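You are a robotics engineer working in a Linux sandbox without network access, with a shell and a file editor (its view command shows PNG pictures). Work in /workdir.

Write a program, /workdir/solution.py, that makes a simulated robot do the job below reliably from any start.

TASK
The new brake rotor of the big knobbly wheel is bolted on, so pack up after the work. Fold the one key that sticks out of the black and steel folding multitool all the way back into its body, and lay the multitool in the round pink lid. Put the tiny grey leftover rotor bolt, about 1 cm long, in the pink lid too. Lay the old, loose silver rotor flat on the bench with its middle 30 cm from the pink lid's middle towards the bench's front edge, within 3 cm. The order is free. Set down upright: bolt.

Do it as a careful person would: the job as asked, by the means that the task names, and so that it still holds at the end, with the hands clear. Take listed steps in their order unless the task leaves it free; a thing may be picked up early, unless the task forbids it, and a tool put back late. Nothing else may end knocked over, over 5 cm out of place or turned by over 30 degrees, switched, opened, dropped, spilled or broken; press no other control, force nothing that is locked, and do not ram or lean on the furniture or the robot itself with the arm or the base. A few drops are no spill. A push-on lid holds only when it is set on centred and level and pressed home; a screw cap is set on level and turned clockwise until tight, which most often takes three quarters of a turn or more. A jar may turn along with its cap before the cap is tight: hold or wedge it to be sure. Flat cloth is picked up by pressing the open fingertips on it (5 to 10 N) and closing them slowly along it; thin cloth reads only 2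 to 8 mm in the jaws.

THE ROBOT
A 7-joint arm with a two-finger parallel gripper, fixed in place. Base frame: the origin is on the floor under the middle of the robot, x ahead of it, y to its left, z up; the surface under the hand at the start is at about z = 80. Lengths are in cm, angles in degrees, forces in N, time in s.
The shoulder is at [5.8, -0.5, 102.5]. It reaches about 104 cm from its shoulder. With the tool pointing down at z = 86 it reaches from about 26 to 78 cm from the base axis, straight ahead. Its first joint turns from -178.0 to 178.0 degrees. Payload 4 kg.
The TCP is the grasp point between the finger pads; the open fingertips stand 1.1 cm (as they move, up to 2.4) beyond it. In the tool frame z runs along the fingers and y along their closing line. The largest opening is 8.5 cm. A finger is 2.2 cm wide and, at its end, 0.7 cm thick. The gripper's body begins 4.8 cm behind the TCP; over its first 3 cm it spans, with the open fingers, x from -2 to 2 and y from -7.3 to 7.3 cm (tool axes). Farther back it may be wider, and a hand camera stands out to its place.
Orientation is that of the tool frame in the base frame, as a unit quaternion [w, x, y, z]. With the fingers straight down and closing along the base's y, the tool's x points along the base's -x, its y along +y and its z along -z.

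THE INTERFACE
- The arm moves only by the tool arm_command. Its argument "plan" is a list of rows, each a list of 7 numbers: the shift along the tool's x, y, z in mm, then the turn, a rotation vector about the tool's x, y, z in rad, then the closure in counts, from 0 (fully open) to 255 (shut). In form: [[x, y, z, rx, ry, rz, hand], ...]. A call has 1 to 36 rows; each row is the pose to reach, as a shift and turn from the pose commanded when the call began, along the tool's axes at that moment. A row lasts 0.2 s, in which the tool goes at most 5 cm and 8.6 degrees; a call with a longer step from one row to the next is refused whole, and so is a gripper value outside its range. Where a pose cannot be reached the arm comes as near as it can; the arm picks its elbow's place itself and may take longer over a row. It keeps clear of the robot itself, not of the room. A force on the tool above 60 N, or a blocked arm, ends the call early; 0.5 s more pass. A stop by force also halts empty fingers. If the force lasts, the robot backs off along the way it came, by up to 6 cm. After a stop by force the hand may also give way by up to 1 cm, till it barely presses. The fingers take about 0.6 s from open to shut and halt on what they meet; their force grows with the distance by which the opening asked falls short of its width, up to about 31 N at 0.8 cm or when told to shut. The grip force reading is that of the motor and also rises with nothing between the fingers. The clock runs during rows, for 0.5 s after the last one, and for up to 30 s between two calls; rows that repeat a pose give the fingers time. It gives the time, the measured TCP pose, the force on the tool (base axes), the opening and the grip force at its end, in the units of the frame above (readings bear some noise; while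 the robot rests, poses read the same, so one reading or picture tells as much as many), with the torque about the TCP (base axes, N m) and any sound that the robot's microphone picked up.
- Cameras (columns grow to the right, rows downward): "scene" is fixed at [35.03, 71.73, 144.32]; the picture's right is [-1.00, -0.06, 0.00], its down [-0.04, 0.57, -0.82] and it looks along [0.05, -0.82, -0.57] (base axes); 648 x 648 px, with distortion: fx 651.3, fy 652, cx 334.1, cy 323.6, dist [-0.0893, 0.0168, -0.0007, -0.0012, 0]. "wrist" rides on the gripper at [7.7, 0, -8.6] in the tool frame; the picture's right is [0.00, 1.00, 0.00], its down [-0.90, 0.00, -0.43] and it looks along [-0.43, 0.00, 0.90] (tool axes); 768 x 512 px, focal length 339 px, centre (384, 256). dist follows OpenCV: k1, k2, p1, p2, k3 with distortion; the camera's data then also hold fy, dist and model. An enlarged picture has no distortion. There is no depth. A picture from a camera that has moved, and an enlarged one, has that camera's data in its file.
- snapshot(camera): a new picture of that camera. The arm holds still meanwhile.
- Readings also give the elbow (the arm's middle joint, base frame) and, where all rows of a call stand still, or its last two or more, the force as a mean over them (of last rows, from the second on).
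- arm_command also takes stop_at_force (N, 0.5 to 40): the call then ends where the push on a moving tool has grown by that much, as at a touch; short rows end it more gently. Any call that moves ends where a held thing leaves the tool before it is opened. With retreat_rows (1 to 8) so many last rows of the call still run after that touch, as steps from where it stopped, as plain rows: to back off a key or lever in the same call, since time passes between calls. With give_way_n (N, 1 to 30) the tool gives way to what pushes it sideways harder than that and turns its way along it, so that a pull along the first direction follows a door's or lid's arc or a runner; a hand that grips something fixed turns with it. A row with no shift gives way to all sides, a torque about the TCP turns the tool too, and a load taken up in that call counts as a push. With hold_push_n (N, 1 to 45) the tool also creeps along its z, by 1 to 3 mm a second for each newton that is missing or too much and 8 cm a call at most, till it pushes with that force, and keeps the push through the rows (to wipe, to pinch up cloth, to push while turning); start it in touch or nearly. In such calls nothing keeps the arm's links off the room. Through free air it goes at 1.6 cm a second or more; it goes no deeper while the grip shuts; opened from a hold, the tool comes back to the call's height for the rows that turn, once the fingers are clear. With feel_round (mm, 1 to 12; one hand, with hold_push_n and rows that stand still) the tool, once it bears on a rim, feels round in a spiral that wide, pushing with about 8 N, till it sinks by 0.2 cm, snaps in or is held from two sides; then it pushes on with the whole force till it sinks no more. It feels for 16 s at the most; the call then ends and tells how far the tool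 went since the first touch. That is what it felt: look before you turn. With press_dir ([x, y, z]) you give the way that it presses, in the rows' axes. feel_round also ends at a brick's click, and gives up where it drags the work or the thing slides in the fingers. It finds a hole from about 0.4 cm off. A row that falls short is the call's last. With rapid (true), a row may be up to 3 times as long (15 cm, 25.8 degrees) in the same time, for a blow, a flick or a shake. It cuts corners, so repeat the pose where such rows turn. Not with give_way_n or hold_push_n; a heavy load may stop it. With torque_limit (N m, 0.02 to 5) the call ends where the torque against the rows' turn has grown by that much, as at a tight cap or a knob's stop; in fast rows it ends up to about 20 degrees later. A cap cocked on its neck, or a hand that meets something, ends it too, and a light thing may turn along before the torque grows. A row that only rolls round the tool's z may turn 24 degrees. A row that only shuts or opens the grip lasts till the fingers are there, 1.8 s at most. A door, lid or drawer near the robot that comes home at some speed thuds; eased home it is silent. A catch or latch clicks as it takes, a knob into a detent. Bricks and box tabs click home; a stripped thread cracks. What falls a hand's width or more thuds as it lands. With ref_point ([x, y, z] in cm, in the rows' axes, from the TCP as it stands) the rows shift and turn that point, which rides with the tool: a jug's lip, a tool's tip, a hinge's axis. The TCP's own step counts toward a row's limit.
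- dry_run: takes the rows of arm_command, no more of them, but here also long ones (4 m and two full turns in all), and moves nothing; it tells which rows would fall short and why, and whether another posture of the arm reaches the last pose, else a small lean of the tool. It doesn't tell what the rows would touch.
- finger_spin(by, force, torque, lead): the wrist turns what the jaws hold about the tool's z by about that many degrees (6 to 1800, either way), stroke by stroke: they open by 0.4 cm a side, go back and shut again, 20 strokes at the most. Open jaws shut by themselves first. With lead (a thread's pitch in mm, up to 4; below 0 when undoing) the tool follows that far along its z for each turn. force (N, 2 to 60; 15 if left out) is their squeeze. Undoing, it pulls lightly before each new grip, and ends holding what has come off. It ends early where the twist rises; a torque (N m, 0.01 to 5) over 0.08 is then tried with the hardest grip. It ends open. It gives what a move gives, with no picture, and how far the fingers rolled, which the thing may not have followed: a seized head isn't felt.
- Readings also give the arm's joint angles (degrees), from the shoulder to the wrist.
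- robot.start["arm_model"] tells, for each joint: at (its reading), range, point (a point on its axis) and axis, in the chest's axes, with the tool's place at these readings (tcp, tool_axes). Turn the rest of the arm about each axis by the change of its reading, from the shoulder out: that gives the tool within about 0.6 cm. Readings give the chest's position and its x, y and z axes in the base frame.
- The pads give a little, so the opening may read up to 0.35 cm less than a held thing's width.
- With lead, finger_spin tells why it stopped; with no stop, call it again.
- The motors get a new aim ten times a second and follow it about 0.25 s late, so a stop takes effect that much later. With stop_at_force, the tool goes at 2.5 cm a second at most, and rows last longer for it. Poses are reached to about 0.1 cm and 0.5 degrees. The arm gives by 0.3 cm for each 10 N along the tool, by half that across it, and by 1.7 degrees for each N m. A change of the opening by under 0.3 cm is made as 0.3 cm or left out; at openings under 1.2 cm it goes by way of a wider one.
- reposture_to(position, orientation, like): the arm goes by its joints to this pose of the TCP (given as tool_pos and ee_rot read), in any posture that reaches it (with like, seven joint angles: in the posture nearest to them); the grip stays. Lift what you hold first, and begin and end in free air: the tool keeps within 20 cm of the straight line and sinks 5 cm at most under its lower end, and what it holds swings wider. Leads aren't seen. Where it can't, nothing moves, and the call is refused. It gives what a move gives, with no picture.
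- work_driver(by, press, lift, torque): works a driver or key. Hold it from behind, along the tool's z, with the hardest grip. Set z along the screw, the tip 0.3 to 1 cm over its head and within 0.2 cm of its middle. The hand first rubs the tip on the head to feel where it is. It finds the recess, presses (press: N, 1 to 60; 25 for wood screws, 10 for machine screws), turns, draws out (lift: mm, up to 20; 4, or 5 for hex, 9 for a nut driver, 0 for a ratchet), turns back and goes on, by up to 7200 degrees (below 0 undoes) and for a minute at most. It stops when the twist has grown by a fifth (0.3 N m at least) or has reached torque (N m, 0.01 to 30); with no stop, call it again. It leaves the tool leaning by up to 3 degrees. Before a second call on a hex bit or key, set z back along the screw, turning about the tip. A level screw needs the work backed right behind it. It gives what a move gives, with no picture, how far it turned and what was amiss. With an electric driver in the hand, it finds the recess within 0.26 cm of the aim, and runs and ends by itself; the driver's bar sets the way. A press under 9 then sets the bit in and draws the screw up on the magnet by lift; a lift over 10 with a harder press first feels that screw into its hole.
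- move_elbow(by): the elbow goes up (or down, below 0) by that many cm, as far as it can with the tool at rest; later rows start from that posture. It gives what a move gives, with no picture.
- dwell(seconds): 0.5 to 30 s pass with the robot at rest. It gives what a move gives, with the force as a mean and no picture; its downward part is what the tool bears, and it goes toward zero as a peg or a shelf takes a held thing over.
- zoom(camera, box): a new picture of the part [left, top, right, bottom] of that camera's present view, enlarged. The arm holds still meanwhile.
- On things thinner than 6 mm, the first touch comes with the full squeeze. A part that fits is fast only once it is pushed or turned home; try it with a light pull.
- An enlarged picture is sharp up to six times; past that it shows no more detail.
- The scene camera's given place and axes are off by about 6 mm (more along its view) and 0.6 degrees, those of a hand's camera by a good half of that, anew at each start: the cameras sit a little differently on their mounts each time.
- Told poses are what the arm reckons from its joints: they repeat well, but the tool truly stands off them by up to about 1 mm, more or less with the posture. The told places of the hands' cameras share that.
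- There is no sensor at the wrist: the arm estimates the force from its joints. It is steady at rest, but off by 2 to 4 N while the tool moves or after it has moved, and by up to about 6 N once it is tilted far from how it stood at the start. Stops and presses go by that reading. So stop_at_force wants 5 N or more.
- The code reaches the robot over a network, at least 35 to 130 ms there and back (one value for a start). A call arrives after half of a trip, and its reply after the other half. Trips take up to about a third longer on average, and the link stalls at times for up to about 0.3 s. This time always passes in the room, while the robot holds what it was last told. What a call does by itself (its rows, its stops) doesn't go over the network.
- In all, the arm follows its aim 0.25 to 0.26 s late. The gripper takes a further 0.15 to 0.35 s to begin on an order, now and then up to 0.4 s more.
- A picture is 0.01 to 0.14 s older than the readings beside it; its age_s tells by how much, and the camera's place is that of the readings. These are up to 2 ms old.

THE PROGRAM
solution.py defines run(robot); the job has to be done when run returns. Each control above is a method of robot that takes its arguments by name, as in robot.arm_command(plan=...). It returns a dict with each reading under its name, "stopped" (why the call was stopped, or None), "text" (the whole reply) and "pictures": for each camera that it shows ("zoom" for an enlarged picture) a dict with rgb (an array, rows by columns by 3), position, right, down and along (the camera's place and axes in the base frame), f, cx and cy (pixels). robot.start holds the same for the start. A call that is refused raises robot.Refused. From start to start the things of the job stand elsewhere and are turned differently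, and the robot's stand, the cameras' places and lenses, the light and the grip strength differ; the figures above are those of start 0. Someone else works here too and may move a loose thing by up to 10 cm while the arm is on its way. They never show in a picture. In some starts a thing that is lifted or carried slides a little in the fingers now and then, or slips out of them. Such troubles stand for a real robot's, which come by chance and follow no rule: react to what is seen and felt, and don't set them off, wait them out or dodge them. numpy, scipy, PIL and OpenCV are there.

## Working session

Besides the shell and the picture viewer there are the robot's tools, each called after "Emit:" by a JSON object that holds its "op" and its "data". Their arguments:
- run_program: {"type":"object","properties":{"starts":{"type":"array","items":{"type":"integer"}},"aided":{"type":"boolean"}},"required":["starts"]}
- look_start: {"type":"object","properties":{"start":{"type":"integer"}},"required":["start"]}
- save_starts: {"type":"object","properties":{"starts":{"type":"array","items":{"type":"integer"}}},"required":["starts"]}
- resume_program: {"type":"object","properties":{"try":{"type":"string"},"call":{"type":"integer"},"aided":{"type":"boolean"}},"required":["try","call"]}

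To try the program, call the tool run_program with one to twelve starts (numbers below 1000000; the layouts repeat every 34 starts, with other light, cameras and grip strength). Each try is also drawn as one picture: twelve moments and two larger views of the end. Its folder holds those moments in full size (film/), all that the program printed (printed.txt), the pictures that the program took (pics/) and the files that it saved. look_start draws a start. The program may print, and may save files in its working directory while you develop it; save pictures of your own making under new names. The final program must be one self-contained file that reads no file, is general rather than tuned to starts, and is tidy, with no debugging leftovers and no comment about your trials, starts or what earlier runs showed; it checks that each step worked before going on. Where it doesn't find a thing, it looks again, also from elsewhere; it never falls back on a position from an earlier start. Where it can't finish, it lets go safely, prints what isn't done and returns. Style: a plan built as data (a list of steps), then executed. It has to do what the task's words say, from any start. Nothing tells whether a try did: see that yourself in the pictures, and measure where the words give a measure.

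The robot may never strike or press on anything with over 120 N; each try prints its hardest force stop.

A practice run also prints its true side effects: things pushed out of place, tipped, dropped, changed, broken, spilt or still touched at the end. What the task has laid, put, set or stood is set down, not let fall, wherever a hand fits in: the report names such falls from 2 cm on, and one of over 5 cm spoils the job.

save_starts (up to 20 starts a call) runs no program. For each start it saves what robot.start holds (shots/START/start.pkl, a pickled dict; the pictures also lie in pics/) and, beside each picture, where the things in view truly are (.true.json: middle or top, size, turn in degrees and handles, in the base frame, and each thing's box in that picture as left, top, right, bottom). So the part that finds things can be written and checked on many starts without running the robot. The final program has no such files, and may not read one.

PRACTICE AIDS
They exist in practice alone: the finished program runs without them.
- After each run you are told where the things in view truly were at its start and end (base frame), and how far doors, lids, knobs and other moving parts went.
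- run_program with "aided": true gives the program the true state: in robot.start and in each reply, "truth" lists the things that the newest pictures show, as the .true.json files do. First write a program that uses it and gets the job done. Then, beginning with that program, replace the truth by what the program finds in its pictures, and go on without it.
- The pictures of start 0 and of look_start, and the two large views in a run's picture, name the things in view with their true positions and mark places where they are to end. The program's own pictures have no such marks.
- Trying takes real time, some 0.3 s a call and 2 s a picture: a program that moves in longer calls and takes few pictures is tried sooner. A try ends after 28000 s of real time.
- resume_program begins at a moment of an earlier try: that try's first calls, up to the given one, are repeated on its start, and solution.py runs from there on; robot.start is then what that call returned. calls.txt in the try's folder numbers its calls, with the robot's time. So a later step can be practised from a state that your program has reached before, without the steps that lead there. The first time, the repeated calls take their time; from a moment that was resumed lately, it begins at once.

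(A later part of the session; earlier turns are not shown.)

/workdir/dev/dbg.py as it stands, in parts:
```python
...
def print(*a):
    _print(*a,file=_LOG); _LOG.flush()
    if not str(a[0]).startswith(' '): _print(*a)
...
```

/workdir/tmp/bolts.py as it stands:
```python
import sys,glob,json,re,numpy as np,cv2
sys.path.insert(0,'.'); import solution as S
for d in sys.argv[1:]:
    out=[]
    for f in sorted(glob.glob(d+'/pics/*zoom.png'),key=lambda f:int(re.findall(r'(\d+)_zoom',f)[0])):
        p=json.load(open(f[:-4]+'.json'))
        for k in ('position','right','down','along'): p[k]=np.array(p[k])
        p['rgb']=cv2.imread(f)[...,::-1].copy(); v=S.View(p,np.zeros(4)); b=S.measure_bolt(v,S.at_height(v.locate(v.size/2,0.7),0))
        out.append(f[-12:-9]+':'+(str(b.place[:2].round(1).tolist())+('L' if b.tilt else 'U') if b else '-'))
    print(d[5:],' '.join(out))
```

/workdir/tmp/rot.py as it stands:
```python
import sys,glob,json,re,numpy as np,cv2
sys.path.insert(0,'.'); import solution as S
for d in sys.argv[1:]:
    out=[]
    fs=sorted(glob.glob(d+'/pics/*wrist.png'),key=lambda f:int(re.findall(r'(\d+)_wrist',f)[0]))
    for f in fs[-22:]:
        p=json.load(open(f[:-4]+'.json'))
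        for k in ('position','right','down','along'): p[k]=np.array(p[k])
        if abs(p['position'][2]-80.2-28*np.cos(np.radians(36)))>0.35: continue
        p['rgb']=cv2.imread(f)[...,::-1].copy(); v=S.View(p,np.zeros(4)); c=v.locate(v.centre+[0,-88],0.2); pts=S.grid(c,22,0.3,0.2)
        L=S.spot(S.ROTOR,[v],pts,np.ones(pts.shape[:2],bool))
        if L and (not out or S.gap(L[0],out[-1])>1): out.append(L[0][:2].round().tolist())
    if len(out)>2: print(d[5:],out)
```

Emit:
{"op": "run_program", "data": {"starts": [100003,111119,122235,133351,144467,155583,166699,177815,188931,200047,211163,222279]}}

```text
start 100003: the program ran to its end; ended at 494 s after 254 calls; force stops 0; side effects: none; picture: runs/041_start100003/film.png
truly, at the start (base frame, cm): star key middle [44.2, 18.3, 81.4], turned to 152.0 degrees (shut 0.0, open 180.0); folding multitool middle [47.2, 21.6, 80.7], turned -143.0 degrees; pink lid top [77.3, 38.1, 80.2], turned -45.0 degrees; spare bolt middle [55.2, 14.9, 80.5], turned -25.0 degrees; slotted brake rotor middle [35.3, 63.7, 80.1], turned -45.0 degrees; front bench boards top [31.8, 38.9, 80.0], turned -45.0 degrees; four millimetre key middle [47.9, 23.2, 80.7], turned to -0.0 degrees (shut 0.0, open 180.0); five millimetre key middle [48.3, 22.1, 80.7], turned to -0.0 degrees (shut 0.0, open 180.0); thinnest hex key middle [49.7, 21.8, 80.7], turned to -0.0 degrees (shut 0.0, open 180.0); cross-head key middle [45.6, 20.7, 80.7], turned to -0.0 degrees (shut 0.0, open 180.0); three millimetre key middle [44.8, 21.5, 80.7], turned to -0.0 degrees (shut 0.0, open 180.0); pink tub lid middle [77.3, 38.1, 80.6], turned -45.0 degrees
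truly, at the end (base frame, cm): star key middle [75.1, 39.4, 80.9], turned to 0.2 degrees (shut 0.0, open 180.0); folding multitool middle [76.5, 40.6, 80.9], turned -165.0 degrees; pink lid top [77.3, 38.0, 80.2], turned -45.0 degrees; spare bolt middle [78.2, 34.7, 80.7], turned -14.0 degrees; slotted brake rotor middle [55.8, 16.8, 80.1], turned -41.0 degrees; front bench boards top [31.8, 38.9, 80.0], turned -45.0 degrees
truly, parts that move: star key turns from 0 (shut) to 180 (open) degrees: 152 at the start, 0.2 to 152.1 on the way, 0.2 at the end; four millimetre key turns from 0 (shut) to 180 (open) degrees: -0 at the start, -0 to -0 on the way, -0 at the end; five millimetre key turns from 0 (shut) to 180 (open) degrees: -0 at the start, -0 to -0 on the way, -0 at the end; thinnest hex key turns from 0 (shut) to 180 (open) degrees: -0 at the start, -0 to -0 on the way, -0 at the end; cross-head key turns from 0 (shut) to 180 (open) degrees: -0 at the start, -0 to -0 on the way, -0 at the end; three millimetre key turns from 0 (shut) to 180 (open) degrees: -0 at the start, -0 to -0 on the way, -0 at the end; pliers handle turns from 0 (shut) to 32 (open) degrees: 0 at the start, 0 to 0 on the way, 0 at the end; inner race turns from 0 (shut) to 360 (open) degrees: 0 at the start, 0 to 0 on the way, 0 at the end
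Working on 'the bolt stands in the lid': the fingers missed it and read 0.0 cm.
All done.

start 111119: the program ran to its end; ended at 298 s after 168 calls; force stops 0; side effects: none; picture: runs/041_start111119/film.png
truly, at the start (base frame, cm): star key middle [54.7, -21.8, 81.4], turned to 152.0 degrees (shut 0.0, open 180.0); folding multitool middle [53.5, -17.5, 80.7], turned -85.0 degrees; pink lid top [71.6, -27.8, 80.2], turned -90.0 degrees; spare bolt middle [47.5, -11.0, 80.5], turned 159.0 degrees; slotted brake rotor middle [60.0, 20.0, 80.1], turned -90.0 degrees; front bench boards top [40.0, 5.0, 80.0], turned -90.0 degrees; thinnest hex key middle [54.6, -15.2, 80.7], turned to -0.0 degrees (shut 0.0, open 180.0); four millimetre key middle [52.6, -16.0, 80.7], turned to -0.0 degrees (shut 0.0, open 180.0); five millimetre key middle [53.7, -16.2, 80.7], turned to -0.0 degrees (shut 0.0, open 180.0); three millimetre key middle [52.3, -19.5, 80.7], turned to -0.0 degrees (shut 0.0, open 180.0); cross-head key middle [53.4, -19.3, 80.7], turned to -0.0 degrees (shut 0.0, open 180.0); wavy brake rotor middle [83.4, 4.8, 117.3], turned -88.0 degrees
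truly, at the end (base frame, cm): star key middle [71.4, -25.6, 80.9], turned to 0.4 degrees (shut 0.0, open 180.0); folding multitool middle [73.2, -25.9, 80.9], turned 144.0 degrees; pink lid top [71.5, -27.8, 80.2], turned -90.0 degrees; spare bolt middle [69.4, -30.7, 80.7], turned 148.0 degrees; slotted brake rotor middle [41.7, -27.8, 80.1], turned -131.0 degrees; front bench boards top [40.0, 5.0, 80.0], turned -90.0 degrees; cross-head key middle [71.9, -24.7, 80.9], turned to -0.0 degrees (shut 0.0, open 180.0); pink tub lid middle [71.5, -27.8, 80.6], turned -90.0 degrees; three millimetre key middle [72.4, -23.7, 80.9], turned to -0.0 degrees (shut 0.0, open 180.0)
truly, parts that move: star key turns from 0 (shut) to 180 (open) degrees: 152 at the start, 0.4 to 152.1 on the way, 0.4 at the end; thinnest hex key turns from 0 (shut) to 180 (open) degrees: -0 at the start, -0 to -0 on the way, -0 at the end; four millimetre key turns from 0 (shut) to 180 (open) degrees: -0 at the start, -0 to -0 on the way, -0 at the end; five millimetre key turns from 0 (shut) to 180 (open) degrees: -0 at the start, -0 to -0 on the way, -0 at the end; three millimetre key turns from 0 (shut) to 180 (open) degrees: -0 at the start, -0 to -0 on the way, -0 at the end; cross-head key turns from 0 (shut) to 180 (open) degrees: -0 at the start, -0 to -0 on the way, -0 at the end; mountain bike axle turns from 0 (shut) to 360 (open) degrees: -0 at the start, -0 to -0 on the way, -0 at the end; wheel cassette turns from 0 (shut) to 360 (open) degrees: 0 at the start, 0 to 0 on the way, 0 at the end
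All done.

start 122235: the program ran to its end; ended at 291 s after 158 calls; force stops 0; side effects: none; picture: runs/041_start122235/film.png
truly, at the start (base frame, cm): star key middle [49.1, 15.3, 81.4], turned to 152.0 degrees (shut 0.0, open 180.0); folding multitool middle [44.7, 16.3, 80.7], turned -23.0 degrees; pink lid top [73.8, 34.5, 80.2], turned -45.0 degrees; spare bolt middle [52.7, 12.7, 80.5], turned -150.0 degrees; slotted brake rotor middle [31.8, 60.1, 80.1], turned -45.0 degrees; front bench boards top [28.3, 35.4, 80.0], turned -45.0 degrees; thinnest hex key middle [43.2, 18.3, 80.7], turned to -0.0 degrees (shut 0.0, open 180.0); five millimetre key middle [43.6, 17.0, 80.7], turned to -0.0 degrees (shut 0.0, open 180.0); four millimetre key middle [43.0, 16.1, 80.7], turned to -0.0 degrees (shut 0.0, open 180.0); cross-head key middle [46.2, 15.3, 80.7], turned to -0.0 degrees (shut 0.0, open 180.0); three millimetre key middle [45.9, 14.3, 80.7], turned to -0.0 degrees (shut 0.0, open 180.0)
truly, at the end (base frame, cm): star key middle [71.7, 35.7, 80.9], turned to 0.5 degrees (shut 0.0, open 180.0); folding multitool middle [73.1, 36.9, 80.9], turned -165.0 degrees; pink lid top [73.7, 34.4, 80.2], turned -45.0 degrees; spare bolt middle [74.6, 30.9, 80.7], turned -144.0 degrees; slotted brake rotor middle [52.5, 13.3, 80.1], turned -41.0 degrees; front bench boards top [28.3, 35.4, 80.0], turned -45.0 degrees
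truly, parts that move: star key turns from 0 (shut) to 180 (open) degrees: 152 at the start, 0.5 to 152.1 on the way, 0.5 at the end; thinnest hex key turns from 0 (shut) to 180 (open) degrees: -0 at the start, -0 to -0 on the way, -0 at the end; five millimetre key turns from 0 (shut) to 180 (open) degrees: -0 at the start, -0 to -0 on the way, -0 at the end; four millimetre key turns from 0 (shut) to 180 (open) degrees: -0 at the start, -0 to -0 on the way, -0 at the end; cross-head key turns from 0 (shut) to 180 (open) degrees: -0 at the start, -0 to -0 on the way, -0 at the end; three millimetre key turns from 0 (shut) to 180 (open) degrees: -0 at the start, -0 to -0 on the way, -0 at the end; pliers handle turns from 0 (shut) to 32 (open) degrees: 0 at the start, 0 to 0 on the way, 0 at the end; wheel cassette turns from 0 (shut) to 360 (open) degrees: 0 at the start, 0 to 0 on the way, 0 at the end
All done.

start 133351: the program ran to its end; ended at 272 s after 157 calls; force stops 0; side effects: none; picture: runs/041_start133351/film.png
truly, at the start (base frame, cm): star key middle [38.2, 46.8, 81.4], turned to 152.0 degrees (shut 0.0, open 180.0); folding multitool middle [40.8, 43.2, 80.7], turned 115.0 degrees; pink lid top [77.3, 38.1, 80.2], turned -45.0 degrees; spare bolt middle [46.0, 22.6, 80.5], turned -64.0 degrees; slotted brake rotor middle [35.3, 63.7, 80.1], turned -45.0 degrees; front bench boards top [31.8, 38.9, 80.0], turned -45.0 degrees
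truly, at the end (base frame, cm): star key middle [75.5, 39.6, 80.9], turned to 0.7 degrees (shut 0.0, open 180.0); folding multitool middle [76.8, 40.8, 80.9], turned -165.0 degrees; pink lid top [77.3, 38.0, 80.2], turned -45.0 degrees; spare bolt middle [78.3, 34.4, 80.7], turned -68.0 degrees; slotted brake rotor middle [56.3, 17.0, 80.1], turned -40.0 degrees; front bench boards top [31.8, 38.9, 80.0], turned -45.0 degrees
truly, parts that move: star key turns from 0 (shut) to 180 (open) degrees: 152 at the start, 0.7 to 152.2 on the way, 0.7 at the end; thinnest hex key turns from 0 (shut) to 180 (open) degrees: -0 at the start, -0 to -0 on the way, -0 at the end; four millimetre key turns from 0 (shut) to 180 (open) degrees: -0 at the start, -0 to -0 on the way, -0 at the end; five millimetre key turns from 0 (shut) to 180 (open) degrees: -0 at the start, -0 to -0 on the way, -0 at the end; cross-head key turns from 0 (shut) to 180 (open) degrees: -0 at the start, -0 to -0 on the way, -0 at the end; three millimetre key turns from 0 (shut) to 180 (open) degrees: -0 at the start, -0 to -0 on the way, -0 at the end; pliers handle turns from 0 (shut) to 32 (open) degrees: 0 at the start, 0 to 0 on the way, 0 at the end; inner race turns from 0 (shut) to 360 (open) degrees: 0 at the start, 0 to 0 on the way, 0 at the end
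All done.

start 144467: the program ran to its end; ended at 322 s after 181 calls; force stops 0; side effects: none; picture: runs/041_start144467/film.png
truly, at the start (base frame, cm): star key middle [62.0, 20.6, 81.4], turned to 152.0 degrees (shut 0.0, open 180.0); folding multitool middle [65.4, 17.8, 80.7], turned 130.0 degrees; pink lid top [73.8, 34.5, 80.2], turned -45.0 degrees; spare bolt middle [42.2, 9.0, 80.5], turned 21.0 degrees; slotted brake rotor middle [31.8, 60.1, 80.1], turned -45.0 degrees; front bench boards top [28.3, 35.4, 80.0], turned -45.0 degrees; five millimetre key middle [66.0, 16.6, 80.7], turned to -0.0 degrees (shut 0.0, open 180.0); four millimetre key middle [67.0, 17.1, 80.7], turned to -0.0 degrees (shut 0.0, open 180.0); cross-head key middle [64.5, 19.3, 80.7], turned to -0.0 degrees (shut 0.0, open 180.0); three millimetre key middle [65.2, 20.1, 80.7], turned to -0.0 degrees (shut 0.0, open 180.0); pink rag middle [85.9, 5.5, 81.4], its own corners [[75.5, 16.2, 80.3], [91.5, -3.0, 80.3], [94.7, -6.0, 80.6], [89.3, 18.2, 80.5]], 38% lying open
truly, at the end (base frame, cm): star key middle [71.9, 35.8, 80.9], turned to -0.0 degrees (shut 0.0, open 180.0); folding multitool middle [73.3, 36.9, 80.9], turned -166.0 degrees; pink lid top [73.7, 34.5, 80.2], turned -45.0 degrees; spare bolt middle [74.6, 31.0, 80.7], turned 30.0 degrees; slotted brake rotor middle [52.7, 13.5, 80.1], turned -32.0 degrees; front bench boards top [28.3, 35.4, 80.0], turned -45.0 degrees
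truly, parts that move: star key turns from 0 (shut) to 180 (open) degrees: 152 at the start, -0 to 152.2 on the way, -0 at the end; five millimetre key turns from 0 (shut) to 180 (open) degrees: -0 at the start, -0 to -0 on the way, -0 at the end; four millimetre key turns from 0 (shut) to 180 (open) degrees: -0 at the start, -0 to -0 on the way, -0 at the end; cross-head key turns from 0 (shut) to 180 (open) degrees: -0 at the start, -0 to -0 on the way, -0 at the end; three millimetre key turns from 0 (shut) to 180 (open) degrees: -0 at the start, -0 to -0 on the way, -0 at the end; thinnest hex key turns from 0 (shut) to 180 (open) degrees: -0 at the start, -0 to -0 on the way, -0 at the end; pliers handle turns from 0 (shut) to 32 (open) degrees: 0 at the start, 0 to 0 on the way, 0 at the end; inner race turns from 0 (shut) to 360 (open) degrees: 0 at the start, 0 to 0 on the way, 0 at the end
All done.

start 155583: the program ran to its end; ended at 338 s after 181 calls; force stops 0; side effects: none; picture: runs/041_start155583/film.png
truly, at the start (base frame, cm): star key middle [35.5, 21.2, 81.4], turned to 152.0 degrees (shut 0.0, open 180.0); folding multitool middle [31.0, 21.7, 80.7], turned -17.0 degrees; pink lid top [73.8, 34.5, 80.2], turned -45.0 degrees; spare bolt middle [45.6, 16.6, 80.5], turned 3.0 degrees; slotted brake rotor middle [30.3, 60.6, 80.1], turned -39.0 degrees; front bench boards top [28.3, 35.4, 80.0], turned -45.0 degrees; thinnest hex key middle [29.4, 23.6, 80.7], turned to -0.0 degrees (shut 0.0, open 180.0); five millimetre key middle [29.9, 22.3, 80.7], turned to -0.0 degrees (shut 0.0, open 180.0); four millimetre key middle [29.3, 21.4, 80.7], turned to -0.0 degrees (shut 0.0, open 180.0); cross-head key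 middle [32.6, 21.0, 80.7], turned to -0.0 degrees (shut 0.0, open 180.0); three millimetre key middle [32.5, 19.9, 80.7], turned to -0.0 degrees (shut 0.0, open 180.0)
truly, at the end (base frame, cm): star key middle [71.8, 35.6, 80.9], turned to 0.2 degrees (shut 0.0, open 180.0); folding multitool middle [73.2, 36.8, 80.9], turned -166.0 degrees; pink lid top [73.8, 34.5, 80.2], turned -45.0 degrees; spare bolt middle [74.6, 30.9, 80.7], turned 4.0 degrees; slotted brake rotor middle [52.7, 13.0, 80.1], turned -151.0 degrees; front bench boards top [28.3, 35.4, 80.0], turned -45.0 degrees
truly, parts that move: star key turns from 0 (shut) to 180 (open) degrees: 152 at the start, 0.2 to 152.1 on the way, 0.2 at the end; thinnest hex key turns from 0 (shut) to 180 (open) degrees: -0 at the start, -0 to -0 on the way, -0 at the end; five millimetre key turns from 0 (shut) to 180 (open) degrees: -0 at the start, -0 to -0 on the way, -0 at the end; four millimetre key turns from 0 (shut) to 180 (open) degrees: -0 at the start, -0 to -0 on the way, -0 at the end; cross-head key turns from 0 (shut) to 180 (open) degrees: -0 at the start, -0 to -0 on the way, -0 at the end; three millimetre key turns from 0 (shut) to 180 (open) degrees: -0 at the start, -0 to -0 on the way, -0 at the end; pliers handle turns from 0 (shut) to 32 (open) degrees: 0 at the start, 0 to 0 on the way, 0 at the end
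Working on 'the key is folded into the multitool': it slipped out of the fingers.
All done.

start 166699: the program ran to its end; ended at 282 s after 159 calls; force stops 0; side effects: none; picture: runs/041_start166699/film.png
truly, at the start (base frame, cm): star key middle [28.5, 15.2, 81.4], turned to 152.0 degrees (shut 0.0, open 180.0); folding multitool middle [28.7, 19.7, 80.7], turned -103.0 degrees; pink lid top [73.8, 34.5, 80.2], turned -45.0 degrees; spare bolt middle [51.7, 1.9, 80.5], turned 109.0 degrees; slotted brake rotor middle [31.8, 60.1, 80.1], turned -45.0 degrees; front bench boards top [28.3, 35.4, 80.0], turned -45.0 degrees; cross-head key middle [28.0, 18.0, 80.7], turned to -0.0 degrees (shut 0.0, open 180.0); thinnest hex key middle [30.5, 21.5, 80.7], turned to -0.0 degrees (shut 0.0, open 180.0); five millimetre key middle [29.3, 20.8, 80.7], turned to -0.0 degrees (shut 0.0, open 180.0); three millimetre key middle [26.9, 18.1, 80.7], turned to -0.0 degrees (shut 0.0, open 180.0); four millimetre key middle [28.3, 21.4, 80.7], turned to -0.0 degrees (shut 0.0, open 180.0)
truly, at the end (base frame, cm): star key middle [71.8, 35.7, 80.9], turned to 0.3 degrees (shut 0.0, open 180.0); folding multitool middle [73.2, 36.9, 80.9], turned -166.0 degrees; pink lid top [73.7, 34.5, 80.2], turned -45.0 degrees; spare bolt middle [74.5, 30.8, 80.7], turned 130.0 degrees; slotted brake rotor middle [52.7, 12.9, 80.1], turned -29.0 degrees; front bench boards top [28.3, 35.4, 80.0], turned -45.0 degrees
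truly, parts that move: star key turns from 0 (shut) to 180 (open) degrees: 152 at the start, 0.3 to 152.1 on the way, 0.3 at the end; cross-head key turns from 0 (shut) to 180 (open) degrees: -0 at the start, -0 to -0 on the way, -0 at the end; thinnest hex key turns from 0 (shut) to 180 (open) degrees: -0 at the start, -0 to -0 on the way, -0 at the end; five millimetre key turns from 0 (shut) to 180 (open) degrees: -0 at the start, -0 to -0 on the way, -0 at the end; three millimetre key turns from 0 (shut) to 180 (open) degrees: -0 at the start, -0 to -0 on the way, -0 at the end; four millimetre key turns from 0 (shut) to 180 (open) degrees: -0 at the start, -0 to -0 on the way, -0 at the end; pliers handle turns from 0 (shut) to 32 (open) degrees: 0 at the start, 0 to 0 on the way, 0 at the end; inner race turns from 0 (shut) to 360 (open) degrees: 0 at the start, 0 to 0 on the way, 0 at the end
All done.

start 177815: the program ran to its end; ended at 281 s after 155 calls; force stops 0; side effects: none; picture: runs/041_start177815/film.png
truly, at the start (base frame, cm): star key middle [33.0, 14.6, 81.4], turned to 152.0 degrees (shut 0.0, open 180.0); folding multitool middle [30.3, 18.2, 80.7], turned -64.0 degrees; pink lid top [77.3, 31.0, 80.2], turned -45.0 degrees; slotted brake rotor middle [35.3, 56.6, 80.1], turned -45.0 degrees; front bench boards top [31.8, 31.8, 80.0], turned -45.0 degrees; three millimetre key middle [30.0, 15.9, 80.7], turned to -0.0 degrees (shut 0.0, open 180.0); cross-head key middle [30.9, 16.5, 80.7], turned to -0.0 degrees (shut 0.0, open 180.0); five millimetre key middle [30.0, 19.4, 80.7], turned to -0.0 degrees (shut 0.0, open 180.0); four millimetre key middle [28.9, 19.2, 80.7], turned to -0.0 degrees (shut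 0.0, open 180.0); thinnest hex key middle [30.6, 20.7, 80.7], turned to -0.0 degrees (shut 0.0, open 180.0)
truly, at the end (base frame, cm): star key middle [75.5, 32.1, 80.9], turned to 0.7 degrees (shut 0.0, open 180.0); folding multitool middle [77.0, 33.2, 80.9], turned -169.0 degrees; pink lid top [77.3, 31.0, 80.2], turned -45.0 degrees; spare bolt middle [78.0, 27.2, 80.7], turned 0.0 degrees; slotted brake rotor middle [56.2, 9.8, 80.1], turned -41.0 degrees; front bench boards top [31.8, 31.8, 80.0], turned -45.0 degrees
truly, parts that move: star key turns from 0 (shut) to 180 (open) degrees: 152 at the start, 0.7 to 152 on the way, 0.7 at the end; three millimetre key turns from 0 (shut) to 180 (open) degrees: -0 at the start, -0 to -0 on the way, -0 at the end; cross-head key turns from 0 (shut) to 180 (open) degrees: -0 at the start, -0 to -0 on the way, -0 at the end; five millimetre key turns from 0 (shut) to 180 (open) degrees: -0 at the start, -0 to -0 on the way, -0 at the end; four millimetre key turns from 0 (shut) to 180 (open) degrees: -0 at the start, -0 to -0 on the way, -0 at the end; thinnest hex key turns from 0 (shut) to 180 (open) degrees: -0 at the start, -0 to -0 on the way, -0 at the end; pliers handle turns from 0 (shut) to 32 (open) degrees: 0 at the start, 0 to 0 on the way, 0 at the end; spanner jaw slides from 0 (shut) to 26 (open) mm: 12 at the start, 12 to 12 on the way, 12 at the end
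All done.

start 188931: the program ran to its end; ended at 271 s after 154 calls; force stops 0; side effects: none; picture: runs/041_start188931/film.png
truly, at the start (base frame, cm): star key middle [56.2, 12.4, 81.4], turned to 152.0 degrees (shut 0.0, open 180.0); folding multitool middle [59.2, 9.1, 80.7], turned 122.0 degrees; pink lid top [80.9, 34.5, 80.2], turned -45.0 degrees; spare bolt middle [51.4, 13.7, 80.5], turned -7.0 degrees; slotted brake rotor middle [38.9, 60.1, 80.1], turned -45.0 degrees; front bench boards top [35.3, 35.4, 80.0], turned -45.0 degrees; cross-head key middle [58.5, 10.8, 80.7], turned to -0.0 degrees (shut 0.0, open 180.0); three millimetre key middle [59.3, 11.5, 80.7], turned to -0.0 degrees (shut 0.0, open 180.0); five millimetre key middle [59.6, 7.9, 80.7], turned to -0.0 degrees (shut 0.0, open 180.0); thinnest hex key middle [59.2, 6.6, 80.7], turned to -0.0 degrees (shut 0.0, open 180.0); four millimetre key middle [60.7, 8.3, 80.7], turned to -0.0 degrees (shut 0.0, open 180.0)
truly, at the end (base frame, cm): star key middle [79.0, 35.8, 80.9], turned to 0.4 degrees (shut 0.0, open 180.0); folding multitool middle [80.5, 36.9, 80.9], turned -169.0 degrees; pink lid top [80.8, 34.5, 80.2], turned -45.0 degrees; spare bolt middle [81.5, 30.8, 80.7], turned -3.0 degrees; slotted brake rotor middle [59.4, 13.2, 80.1], turned -42.0 degrees; front bench boards top [35.3, 35.4, 80.0], turned -45.0 degrees
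truly, parts that move: star key turns from 0 (shut) to 180 (open) degrees: 152 at the start, 0.4 to 152.1 on the way, 0.4 at the end; cross-head key turns from 0 (shut) to 180 (open) degrees: -0 at the start, -0 to -0 on the way, -0 at the end; three millimetre key turns from 0 (shut) to 180 (open) degrees: -0 at the start, -0 to -0 on the way, -0 at the end; five millimetre key turns from 0 (shut) to 180 (open) degrees: -0 at the start, -0 to -0 on the way, -0 at the end; thinnest hex key turns from 0 (shut) to 180 (open) degrees: -0 at the start, -0 to -0 on the way, -0 at the end; four millimetre key turns from 0 (shut) to 180 (open) degrees: -0 at the start, -0 to -0 on the way, -0 at the end; pliers handle turns from 0 (shut) to 32 (open) degrees: 0 at the start, 0 to 0 on the way, 0 at the end; mountain bike axle turns from 0 (shut) to 360 (open) degrees: -0 at the start, -0 to -0 on the way, -0 at the end
All done.

start 200047: the program ran to its end; ended at 490 s after 259 calls; force stops 0; side effects: none; picture: runs/041_start200047/film.png
truly, at the start (base frame, cm): star key middle [39.5, 21.3, 81.4], turned to 152.0 degrees (shut 0.0, open 180.0); folding multitool middle [35.5, 23.3, 80.7], turned -37.0 degrees; pink lid top [73.8, 34.5, 80.2], turned -45.0 degrees; spare bolt middle [61.7, 5.1, 80.5], turned -137.0 degrees; slotted brake rotor middle [31.8, 60.1, 80.1], turned -45.0 degrees; front bench boards top [28.3, 35.4, 80.0], turned -45.0 degrees; three millimetre key middle [36.2, 21.1, 80.7], turned to -0.0 degrees (shut 0.0, open 180.0); cross-head key middle [36.7, 22.1, 80.7], turned to -0.0 degrees (shut 0.0, open 180.0); four millimetre key middle [33.8, 23.6, 80.7], turned to -0.0 degrees (shut 0.0, open 180.0);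 five millimetre key middle [34.7, 24.3, 80.7], turned to -0.0 degrees (shut 0.0, open 180.0); thinnest hex key middle [34.6, 25.7, 80.7], turned to -0.0 degrees (shut 0.0, open 180.0)
truly, at the end (base frame, cm): star key middle [72.0, 35.6, 80.9], turned to 0.2 degrees (shut 0.0, open 180.0); folding multitool middle [73.4, 36.8, 80.9], turned -166.0 degrees; pink lid top [73.7, 34.4, 80.2], turned -45.0 degrees; spare bolt middle [74.5, 30.7, 80.7], turned -155.0 degrees; slotted brake rotor middle [52.7, 13.1, 80.1], turned -41.0 degrees; front bench boards top [28.3, 35.4, 80.0], turned -45.0 degrees
truly, parts that move: star key turns from 0 (shut) to 180 (open) degrees: 152 at the start, 0.2 to 152.1 on the way, 0.2 at the end; three millimetre key turns from 0 (shut) to 180 (open) degrees: -0 at the start, -0 to -0 on the way, -0 at the end; cross-head key turns from 0 (shut) to 180 (open) degrees: -0 at the start, -0 to -0 on the way, -0 at the end; four millimetre key turns from 0 (shut) to 180 (open) degrees: -0 at the start, -0 to -0 on the way, -0 at the end; five millimetre key turns from 0 (shut) to 180 (open) degrees: -0 at the start, -0 to -0 on the way, -0 at the end; thinnest hex key turns from 0 (shut) to 180 (open) degrees: -0 at the start, -0 to -0 on the way, -0 at the end; pliers handle turns from 0 (shut) to 32 (open) degrees: 0 at the start, 0 to 0 on the way, 0 at the end; inner race turns from 0 (shut) to 360 (open) degrees: 0 at the start, 0 to 0 on the way, 0 at the end
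Working on 'the bolt stands in the lid': it slipped out of the fingers.
Working on 'the bolt stands in the lid': something is in the way of the fingers.
All done.

start 211163: the program ran to its end; ended at 430 s after 234 calls; force stops 0; side effects: none; picture: runs/041_start211163/film.png
truly, at the start (base frame, cm): star key middle [38.3, -24.6, 81.4], turned to 152.0 degrees (shut 0.0, open 180.0); folding multitool middle [34.8, -21.8, 80.7], turned -50.0 degrees; pink lid top [71.6, -22.8, 80.2], turned -90.0 degrees; spare bolt middle [50.5, -23.1, 80.5], turned 124.0 degrees; slotted brake rotor middle [60.0, 25.0, 80.1], turned -90.0 degrees; front bench boards top [40.0, 10.0, 80.0], turned -90.0 degrees; three millimetre key middle [35.0, -24.1, 80.7], turned to -0.0 degrees (shut 0.0, open 180.0); cross-head key middle [35.7, -23.3, 80.7], turned to -0.0 degrees (shut 0.0, open 180.0); four millimetre key middle [33.2, -21.2, 80.7], turned to -0.0 degrees (shut 0.0, open 180.0); five millimetre key middle [34.2, -20.7, 80.7], turned to -0.0 degrees (shut 0.0, open 180.0); thinnest hex key middle [34.4, -19.3, 80.7], turned to -0.0 degrees (shut 0.0, open 180.0); pink rag middle [59.6, -51.9, 81.4], its own corners [[59.9, -37.0, 80.3], [57.5, -61.9, 80.3], [57.7, -66.2, 80.6], [70.9, -45.3, 80.5]], 38% lying open
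truly, at the end (base frame, cm): star key middle [71.1, -20.6, 80.9], turned to 0.6 degrees (shut 0.0, open 180.0); folding multitool middle [73.0, -20.8, 80.9], turned 148.0 degrees; pink lid top [71.5, -22.8, 80.2], turned -90.0 degrees; spare bolt middle [69.6, -25.8, 80.7], turned 35.0 degrees; slotted brake rotor middle [41.6, -22.9, 80.1], turned -86.0 degrees; front bench boards top [40.0, 10.0, 80.0], turned -90.0 degrees; cross-head key middle [71.6, -19.6, 80.9], turned to -0.0 degrees (shut 0.0, open 180.0); three millimetre key middle [72.0, -18.6, 80.9], turned to -0.0 degrees (shut 0.0, open 180.0); pink tub lid middle [71.5, -22.8, 80.6], turned -90.0 degrees; five millimetre key middle [73.9, -21.6, 80.9], turned to -0.0 degrees (shut 0.0, open 180.0); thinnest hex key middle [74.1, -23.0, 80.9], turned to -0.0 degrees (shut 0.0, open 180.0); four millimetre key middle [74.7, -20.9, 80.9], turned to -0.0 degrees (shut 0.0, open 180.0)
truly, parts that move: star key turns from 0 (shut) to 180 (open) degrees: 152 at the start, 0.6 to 152.2 on the way, 0.6 at the end; three millimetre key turns from 0 (shut) to 180 (open) degrees: -0 at the start, -0 to -0 on the way, -0 at the end; cross-head key turns from 0 (shut) to 180 (open) degrees: -0 at the start, -0 to -0 on the way, -0 at the end; four millimetre key turns from 0 (shut) to 180 (open) degrees: -0 at the start, -0 to -0 on the way, -0 at the end; five millimetre key turns from 0 (shut) to 180 (open) degrees: -0 at the start, -0 to -0 on the way, -0 at the end; thinnest hex key turns from 0 (shut) to 180 (open) degrees: -0 at the start, -0 to -0 on the way, -0 at the end; mountain bike axle turns from 0 (shut) to 360 (open) degrees: -0 at the start, -0 to -0 on the way, -0 at the end; wheel cassette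 turns from 0 (shut) to 360 (open) degrees: 0 at the start, 0 to 0 on the way, 0 at the end
Working on 'the key is folded into the multitool': it slipped out of the fingers.
Working on 'the bolt stands in the lid': the fingers missed it and read 0.0 cm.
All done.

start 222279: the program ran to its end; ended at 315 s after 174 calls; force stops 0; side effects: none; picture: runs/041_start222279/film.png
truly, at the start (base frame, cm): star key middle [36.9, -33.9, 81.4], turned to 152.0 degrees (shut 0.0, open 180.0); folding multitool middle [35.3, -29.7, 80.7], turned -80.0 degrees; pink lid top [71.6, -27.8, 80.2], turned -90.0 degrees; spare bolt middle [46.3, -38.3, 80.5], turned 124.0 degrees; slotted brake rotor middle [59.4, 20.4, 80.1], turned -175.0 degrees; front bench boards top [40.0, 5.0, 80.0], turned -90.0 degrees; rotor bolt middle [83.1, 3.8, 115.3], turned -88.0 degrees; thinnest hex key middle [36.2, -27.3, 80.7], turned to -0.0 degrees (shut 0.0, open 180.0); wavy brake rotor middle [83.4, 4.8, 117.3], turned -88.0 degrees; five millimetre key middle [35.3, -28.4, 80.7], turned to -0.0 degrees (shut 0.0, open 180.0); four millimetre key middle [34.2, -28.3, 80.7], turned to -0.0 degrees (shut 0.0, open 180.0); cross-head key middle [35.3, -31.5, 80.7], turned to -0.0 degrees (shut 0.0, open 180.0); three millimetre key middle [34.3, -31.8, 80.7], turned to -0.0 degrees (shut 0.0, open 180.0); mountain bike wheel middle [86.3, 4.9, 116.5], turned -88.0 degrees; mountain bike axle middle [87.9, 5.0, 116.0], turned to -0.0 degrees (shut 0.0, open 360.0)
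truly, at the end (base frame, cm): star key middle [71.7, -25.6, 80.9], turned to 0.3 degrees (shut 0.0, open 180.0); folding multitool middle [73.5, -25.9, 80.9], turned 143.0 degrees; pink lid top [71.5, -27.8, 80.2], turned -90.0 degrees; spare bolt middle [69.3, -30.6, 80.7], turned 142.0 degrees; slotted brake rotor middle [41.7, -27.7, 80.1], turned -175.0 degrees; front bench boards top [40.0, 5.0, 80.0], turned -90.0 degrees; cross-head key middle [72.3, -24.6, 80.9], turned to -0.0 degrees (shut 0.0, open 180.0); pink tub lid middle [71.5, -27.8, 80.6], turned -90.0 degrees; three millimetre key middle [72.8, -23.7, 80.9], turned to -0.0 degrees (shut 0.0, open 180.0)
truly, parts that move: star key turns from 0 (shut) to 180 (open) degrees: 152 at the start, 0.3 to 152 on the way, 0.3 at the end; thinnest hex key turns from 0 (shut) to 180 (open) degrees: -0 at the start, -0 to -0 on the way, -0 at the end; five millimetre key turns from 0 (shut) to 180 (open) degrees: -0 at the start, -0 to -0 on the way, -0 at the end; four millimetre key turns from 0 (shut) to 180 (open) degrees: -0 at the start, -0 to -0 on the way, -0 at the end; cross-head key turns from 0 (shut) to 180 (open) degrees: -0 at the start, -0 to -0 on the way, -0 at the end; three millimetre key turns from 0 (shut) to 180 (open) degrees: -0 at the start, -0 to -0 on the way, -0 at the end; mountain bike axle turns from 0 (shut) to 360 (open) degrees: -0 at the start, -0 to -0 on the way, -0 at the end; pliers handle turns from 0 (shut) to 32 (open) degrees: 0 at the start, 0 to 0 on the way, 0 at the end
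Working on 'the key is folded into the multitool': it slipped out of the fingers.
All done.
```

```bash
cd /workdir && cat > tmp/meas41.py <<'E'
import numpy as np
rows=[(100003,(77.3,38.0),(55.8,16.8),45,(76.5,40.6),(78.2,34.7)),
(111119,(71.5,-27.8),(41.7,-27.8),0,(73.2,-25.9),(69.4,-30.7)),
(122235,(73.7,34.4),(52.5,13.3),45,(73.1,36.9),(74.6,30.9)),
(133351,(77.3,38.0),(56.3,17.0),45,(76.8,40.8),(78.3,34.4)),
(144467,(73.7,34.5),(52.7,13.5),45,(73.3,36.9),(74.6,31.0)),
(155583,(73.8,34.5),(52.7,13.0),45,(73.2,36.8),(74.6,30.9)),
(166699,(73.7,34.5),(52.7,12.9),45,(73.2,36.9),(74.5,30.8)),
(177815,(77.3,31.0),(56.2,9.8),45,(77.0,33.2),(78.0,27.2)),
(188931,(80.8,34.5),(59.4,13.2),45,(80.5,36.9),(81.5,30.8)),
(200047,(73.7,34.4),(52.7,13.1),45,(73.4,36.8),(74.5,30.7)),
(211163,(71.5,-22.8),(41.6,-22.9),0,(73.0,-20.8),(69.6,-25.8)),
(222279,(71.5,-27.8),(41.7,-27.7),0,(73.5,-25.9),(69.3,-30.6))]
for s,l,r,a,t,b in rows:
    l=np.array(l);g=l-30*np.array([np.cos(np.radians(a)),np.sin(np.radians(a))])
    print(s,'rotor off %.2f'%np.linalg.norm(g-r),'tool %.1f bolt %.1f from lid middle'%(np.linalg.norm(l-t),np.linalg.norm(l-b)))
E
python3 tmp/meas41.py; python3 tmp/bolts.py runs/041_start100003 runs/041_start200047 runs/041_start211163 2>&1 | tail -40; python3 tmp/rot.py runs/041_* 2>&1 | tail; ls runs/041_start200047 runs/041_start200047/pics | tail -20
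```

```text
100003 rotor off 0.29 tool 2.7 bolt 3.4 from lid middle
111119 rotor off 0.20 tool 2.5 bolt 3.6 from lid middle
122235 rotor off 0.11 tool 2.6 bolt 3.6 from lid middle
133351 rotor off 0.30 tool 2.8 bolt 3.7 from lid middle
144467 rotor off 0.30 tool 2.4 bolt 3.6 from lid middle
155583 rotor off 0.31 tool 2.4 bolt 3.7 from lid middle
166699 rotor off 0.44 tool 2.5 bolt 3.8 from lid middle
177815 rotor off 0.11 tool 2.2 bolt 3.9 from lid middle
188931 rotor off 0.21 tool 2.4 bolt 3.8 from lid middle
200047 rotor off 0.23 tool 2.4 bolt 3.8 from lid middle
211163 rotor off 0.14 tool 2.5 bolt 3.6 from lid middle
222279 rotor off 0.22 tool 2.8 bolt 3.6 from lid middle
041_start100003 137:[54.6, 15.0]U 156:[56.6, 7.2]L 184:[52.0, 20.4]U 209:[52.0, 20.0]L 235:[52.0, 20.4]U 259:[77.7, 34.6]U 287:[77.7, 34.6]U
041_start200047 128:[62.0, 5.3]U 149:[68.2, 28.3]L 168:[72.6, 32.0]L 194:[56.0, 22.7]L 218:[55.9, 22.6]L 243:[55.9, 22.8]U 263:[75.0, 31.0]U 292:[74.9, 31.1]U
041_start211163 140:[50.5, -23.2]U 160:[43.4, -21.6]L 189:[50.5, -17.8]L 213:[50.3, -17.9]U 236:[69.7, -26.0]U 264:[69.8, -26.0]U
041_start111119 [[60.0, 20.0], [40.0, -18.0], [41.0, -27.0]]
041_start144467 [[32.0, 60.0], [53.0, 23.0], [53.0, 14.0]]
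041_start155583 [[30.0, 61.0], [43.0, 23.0], [53.0, 13.0]]
279_wrist.json
279_wrist.png
281_wrist.json
281_wrist.png
283_wrist.json
283_wrist.png
285_wrist.json
285_wrist.png
287_wrist.json
287_wrist.png
289_wrist.json
289_wrist.png
291_wrist.json
291_wrist.png
292_zoom.json
292_zoom.png
294_wrist.json
294_wrist.png
296_wrist.json
296_wrist.png
```

View /workdir/runs/041_start200047/film.png

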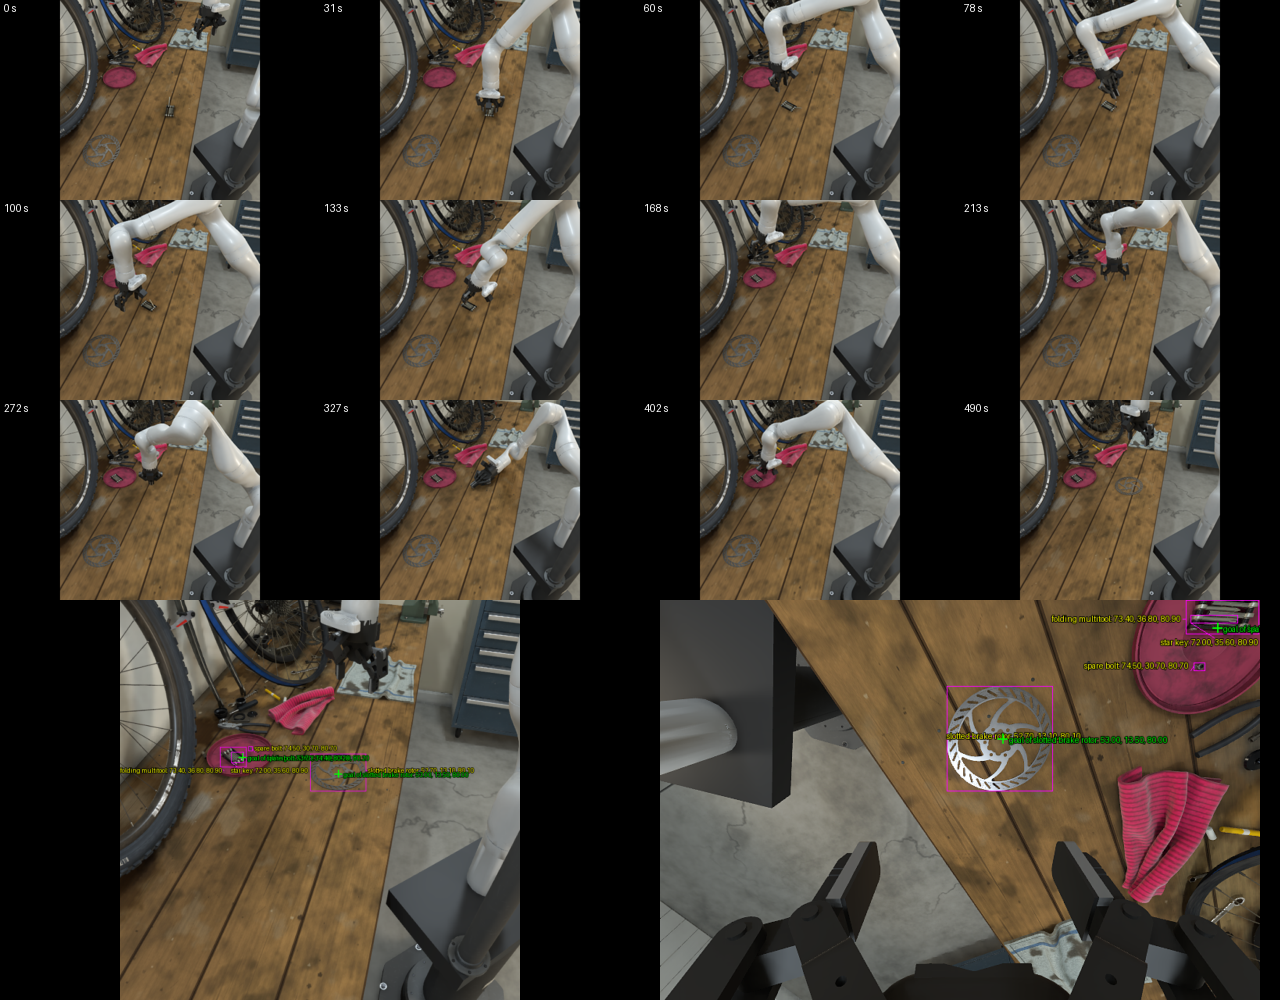

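```bash
cd /workdir && python3 - <<'E'
import glob,cv2,numpy as np
tiles=[]
for d in sorted(glob.glob('runs/041_*')):
    z=sorted(glob.glob(d+'/pics/*_zoom.png'))[-1]
    im=cv2.imread(z);h,w=im.shape[:2]
    c=cv2.resize(im[h//2-140:h//2+140,w//2-140:w//2+140],(280,280))
    cv2.putText(c,d.split('start')[1],(4,18),0,0.6,(255,255,255),1)
    tiles.append(c)
cv2.imwrite('tmp/end_bolts41.png',np.vstack([np.hstack(tiles[i:i+4]) for i in range(0,12,4)]))
E
python3 tmp/bolts.py runs/041_* | cut -c1-200
```

```text
041_start100003 137:[54.6, 15.0]U 156:[56.6, 7.2]L 184:[52.0, 20.4]U 209:[52.0, 20.0]L 235:[52.0, 20.4]U 259:[77.7, 34.6]U 287:[77.7, 34.6]U
041_start111119 123:[47.3, -10.8]U 148:[69.3, -30.5]U 193:[69.3, -30.5]U
041_start122235 127:[52.3, 12.6]U 149:[74.4, 30.9]U 182:[74.4, 30.9]U
041_start133351 126:[46.1, 22.6]U 150:[78.5, 34.5]U 181:[78.6, 34.5]U
041_start144467 131:[42.1, 8.9]U 156:[74.7, 30.8]U 206:[74.7, 30.8]U
041_start155583 139:[45.7, 16.5]U 161:[74.8, 30.7]U 207:[74.8, 30.7]U
041_start166699 128:[51.1, 1.7]U 151:[74.1, 30.4]U 183:[74.1, 30.4]U
041_start177815 123:[66.8, 8.4]U 146:[78.5, 27.4]U 175:[78.5, 27.4]U
041_start188931 120:[51.5, 13.4]U 145:[81.7, 30.6]U 175:[81.7, 30.5]U
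041_start200047 128:[62.0, 5.3]U 149:[68.2, 28.3]L 168:[72.6, 32.0]L 194:[56.0, 22.7]L 218:[55.9, 22.6]L 243:[55.9, 22.8]U 263:[75.0, 31.0]U 292:[74.9, 31.1]U
041_start211163 140:[50.5, -23.2]U 160:[43.4, -21.6]L 189:[50.5, -17.8]L 213:[50.3, -17.9]U 236:[69.7, -26.0]U 264:[69.8, -26.0]U
041_start222279 146:[46.3, -38.5]U 168:[69.4, -31.0]U 200:[69.4, -31.0]U
```

View /workdir/tmp/end_bolts41.png

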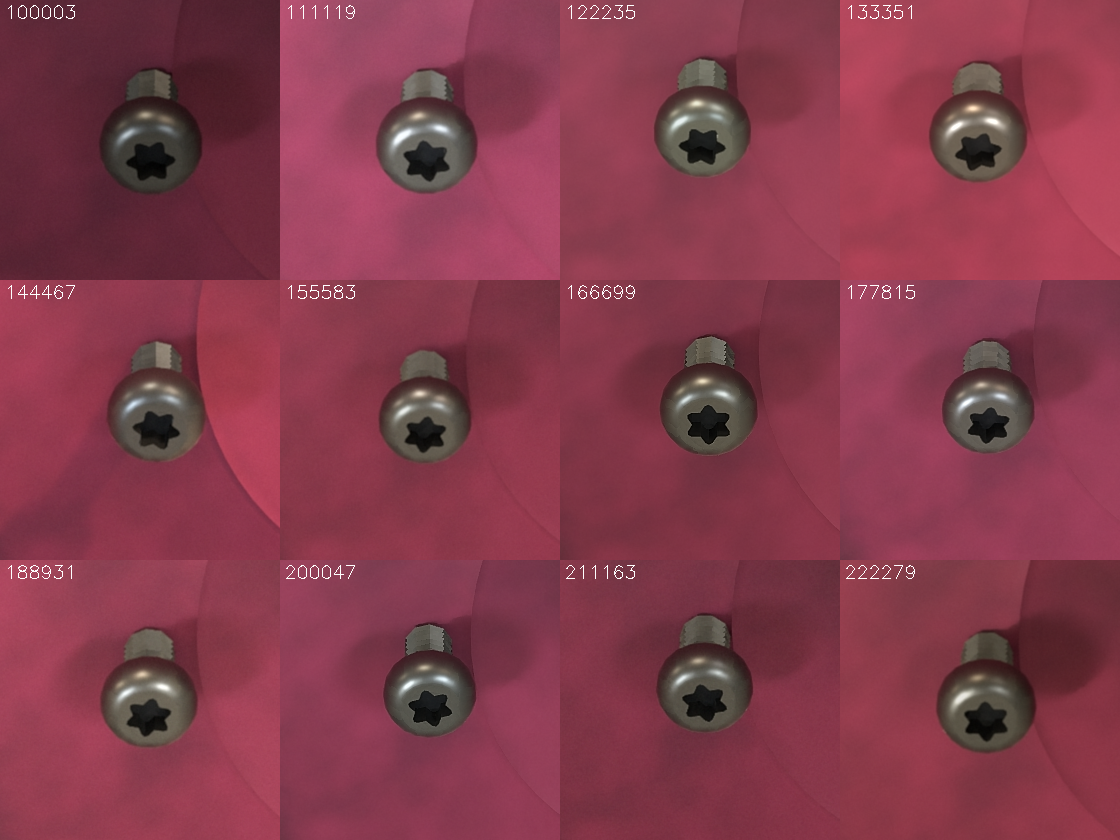

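```bash
cd /workdir && python3 - <<'E'
import glob,cv2,numpy as np
rows=[]
for d in ['100003','200047','211163']:
    t=[]
    for z in sorted(glob.glob(f'runs/041_start{d}/pics/*_zoom.png')):
        im=cv2.imread(z);h,w=im.shape[:2]
        c=cv2.resize(im[h//2-150:h//2+150,w//2-150:w//2+150],(170,170))
        cv2.putText(c,d+' '+z.split('/')[-1][:3],(4,14),0,0.45,(255,255,255),1)
        t.append(c)
    t+= [np.zeros_like(t[0])]*(8-len(t))
    rows.append(np.hstack(t[:8]))
cv2.imwrite('tmp/rec41.png',np.vstack(rows))
E
head -5 runs/041_start155583/calls.txt | cut -c1-250; for s in 155583 211163 222279 200047; do echo == $s; grep -n -i "left\|leave\|slip\|stopped" runs/041_start$s/calls.txt | cut -c1-200 | head -6; done
```

```text
1 1.3 s arm_command
2 2.8 s arm_command
3 5.1 s reposture_to
4 5.2 s snapshot
5 6.8 s arm_command
== 155583
== 211163
== 222279
== 200047
```

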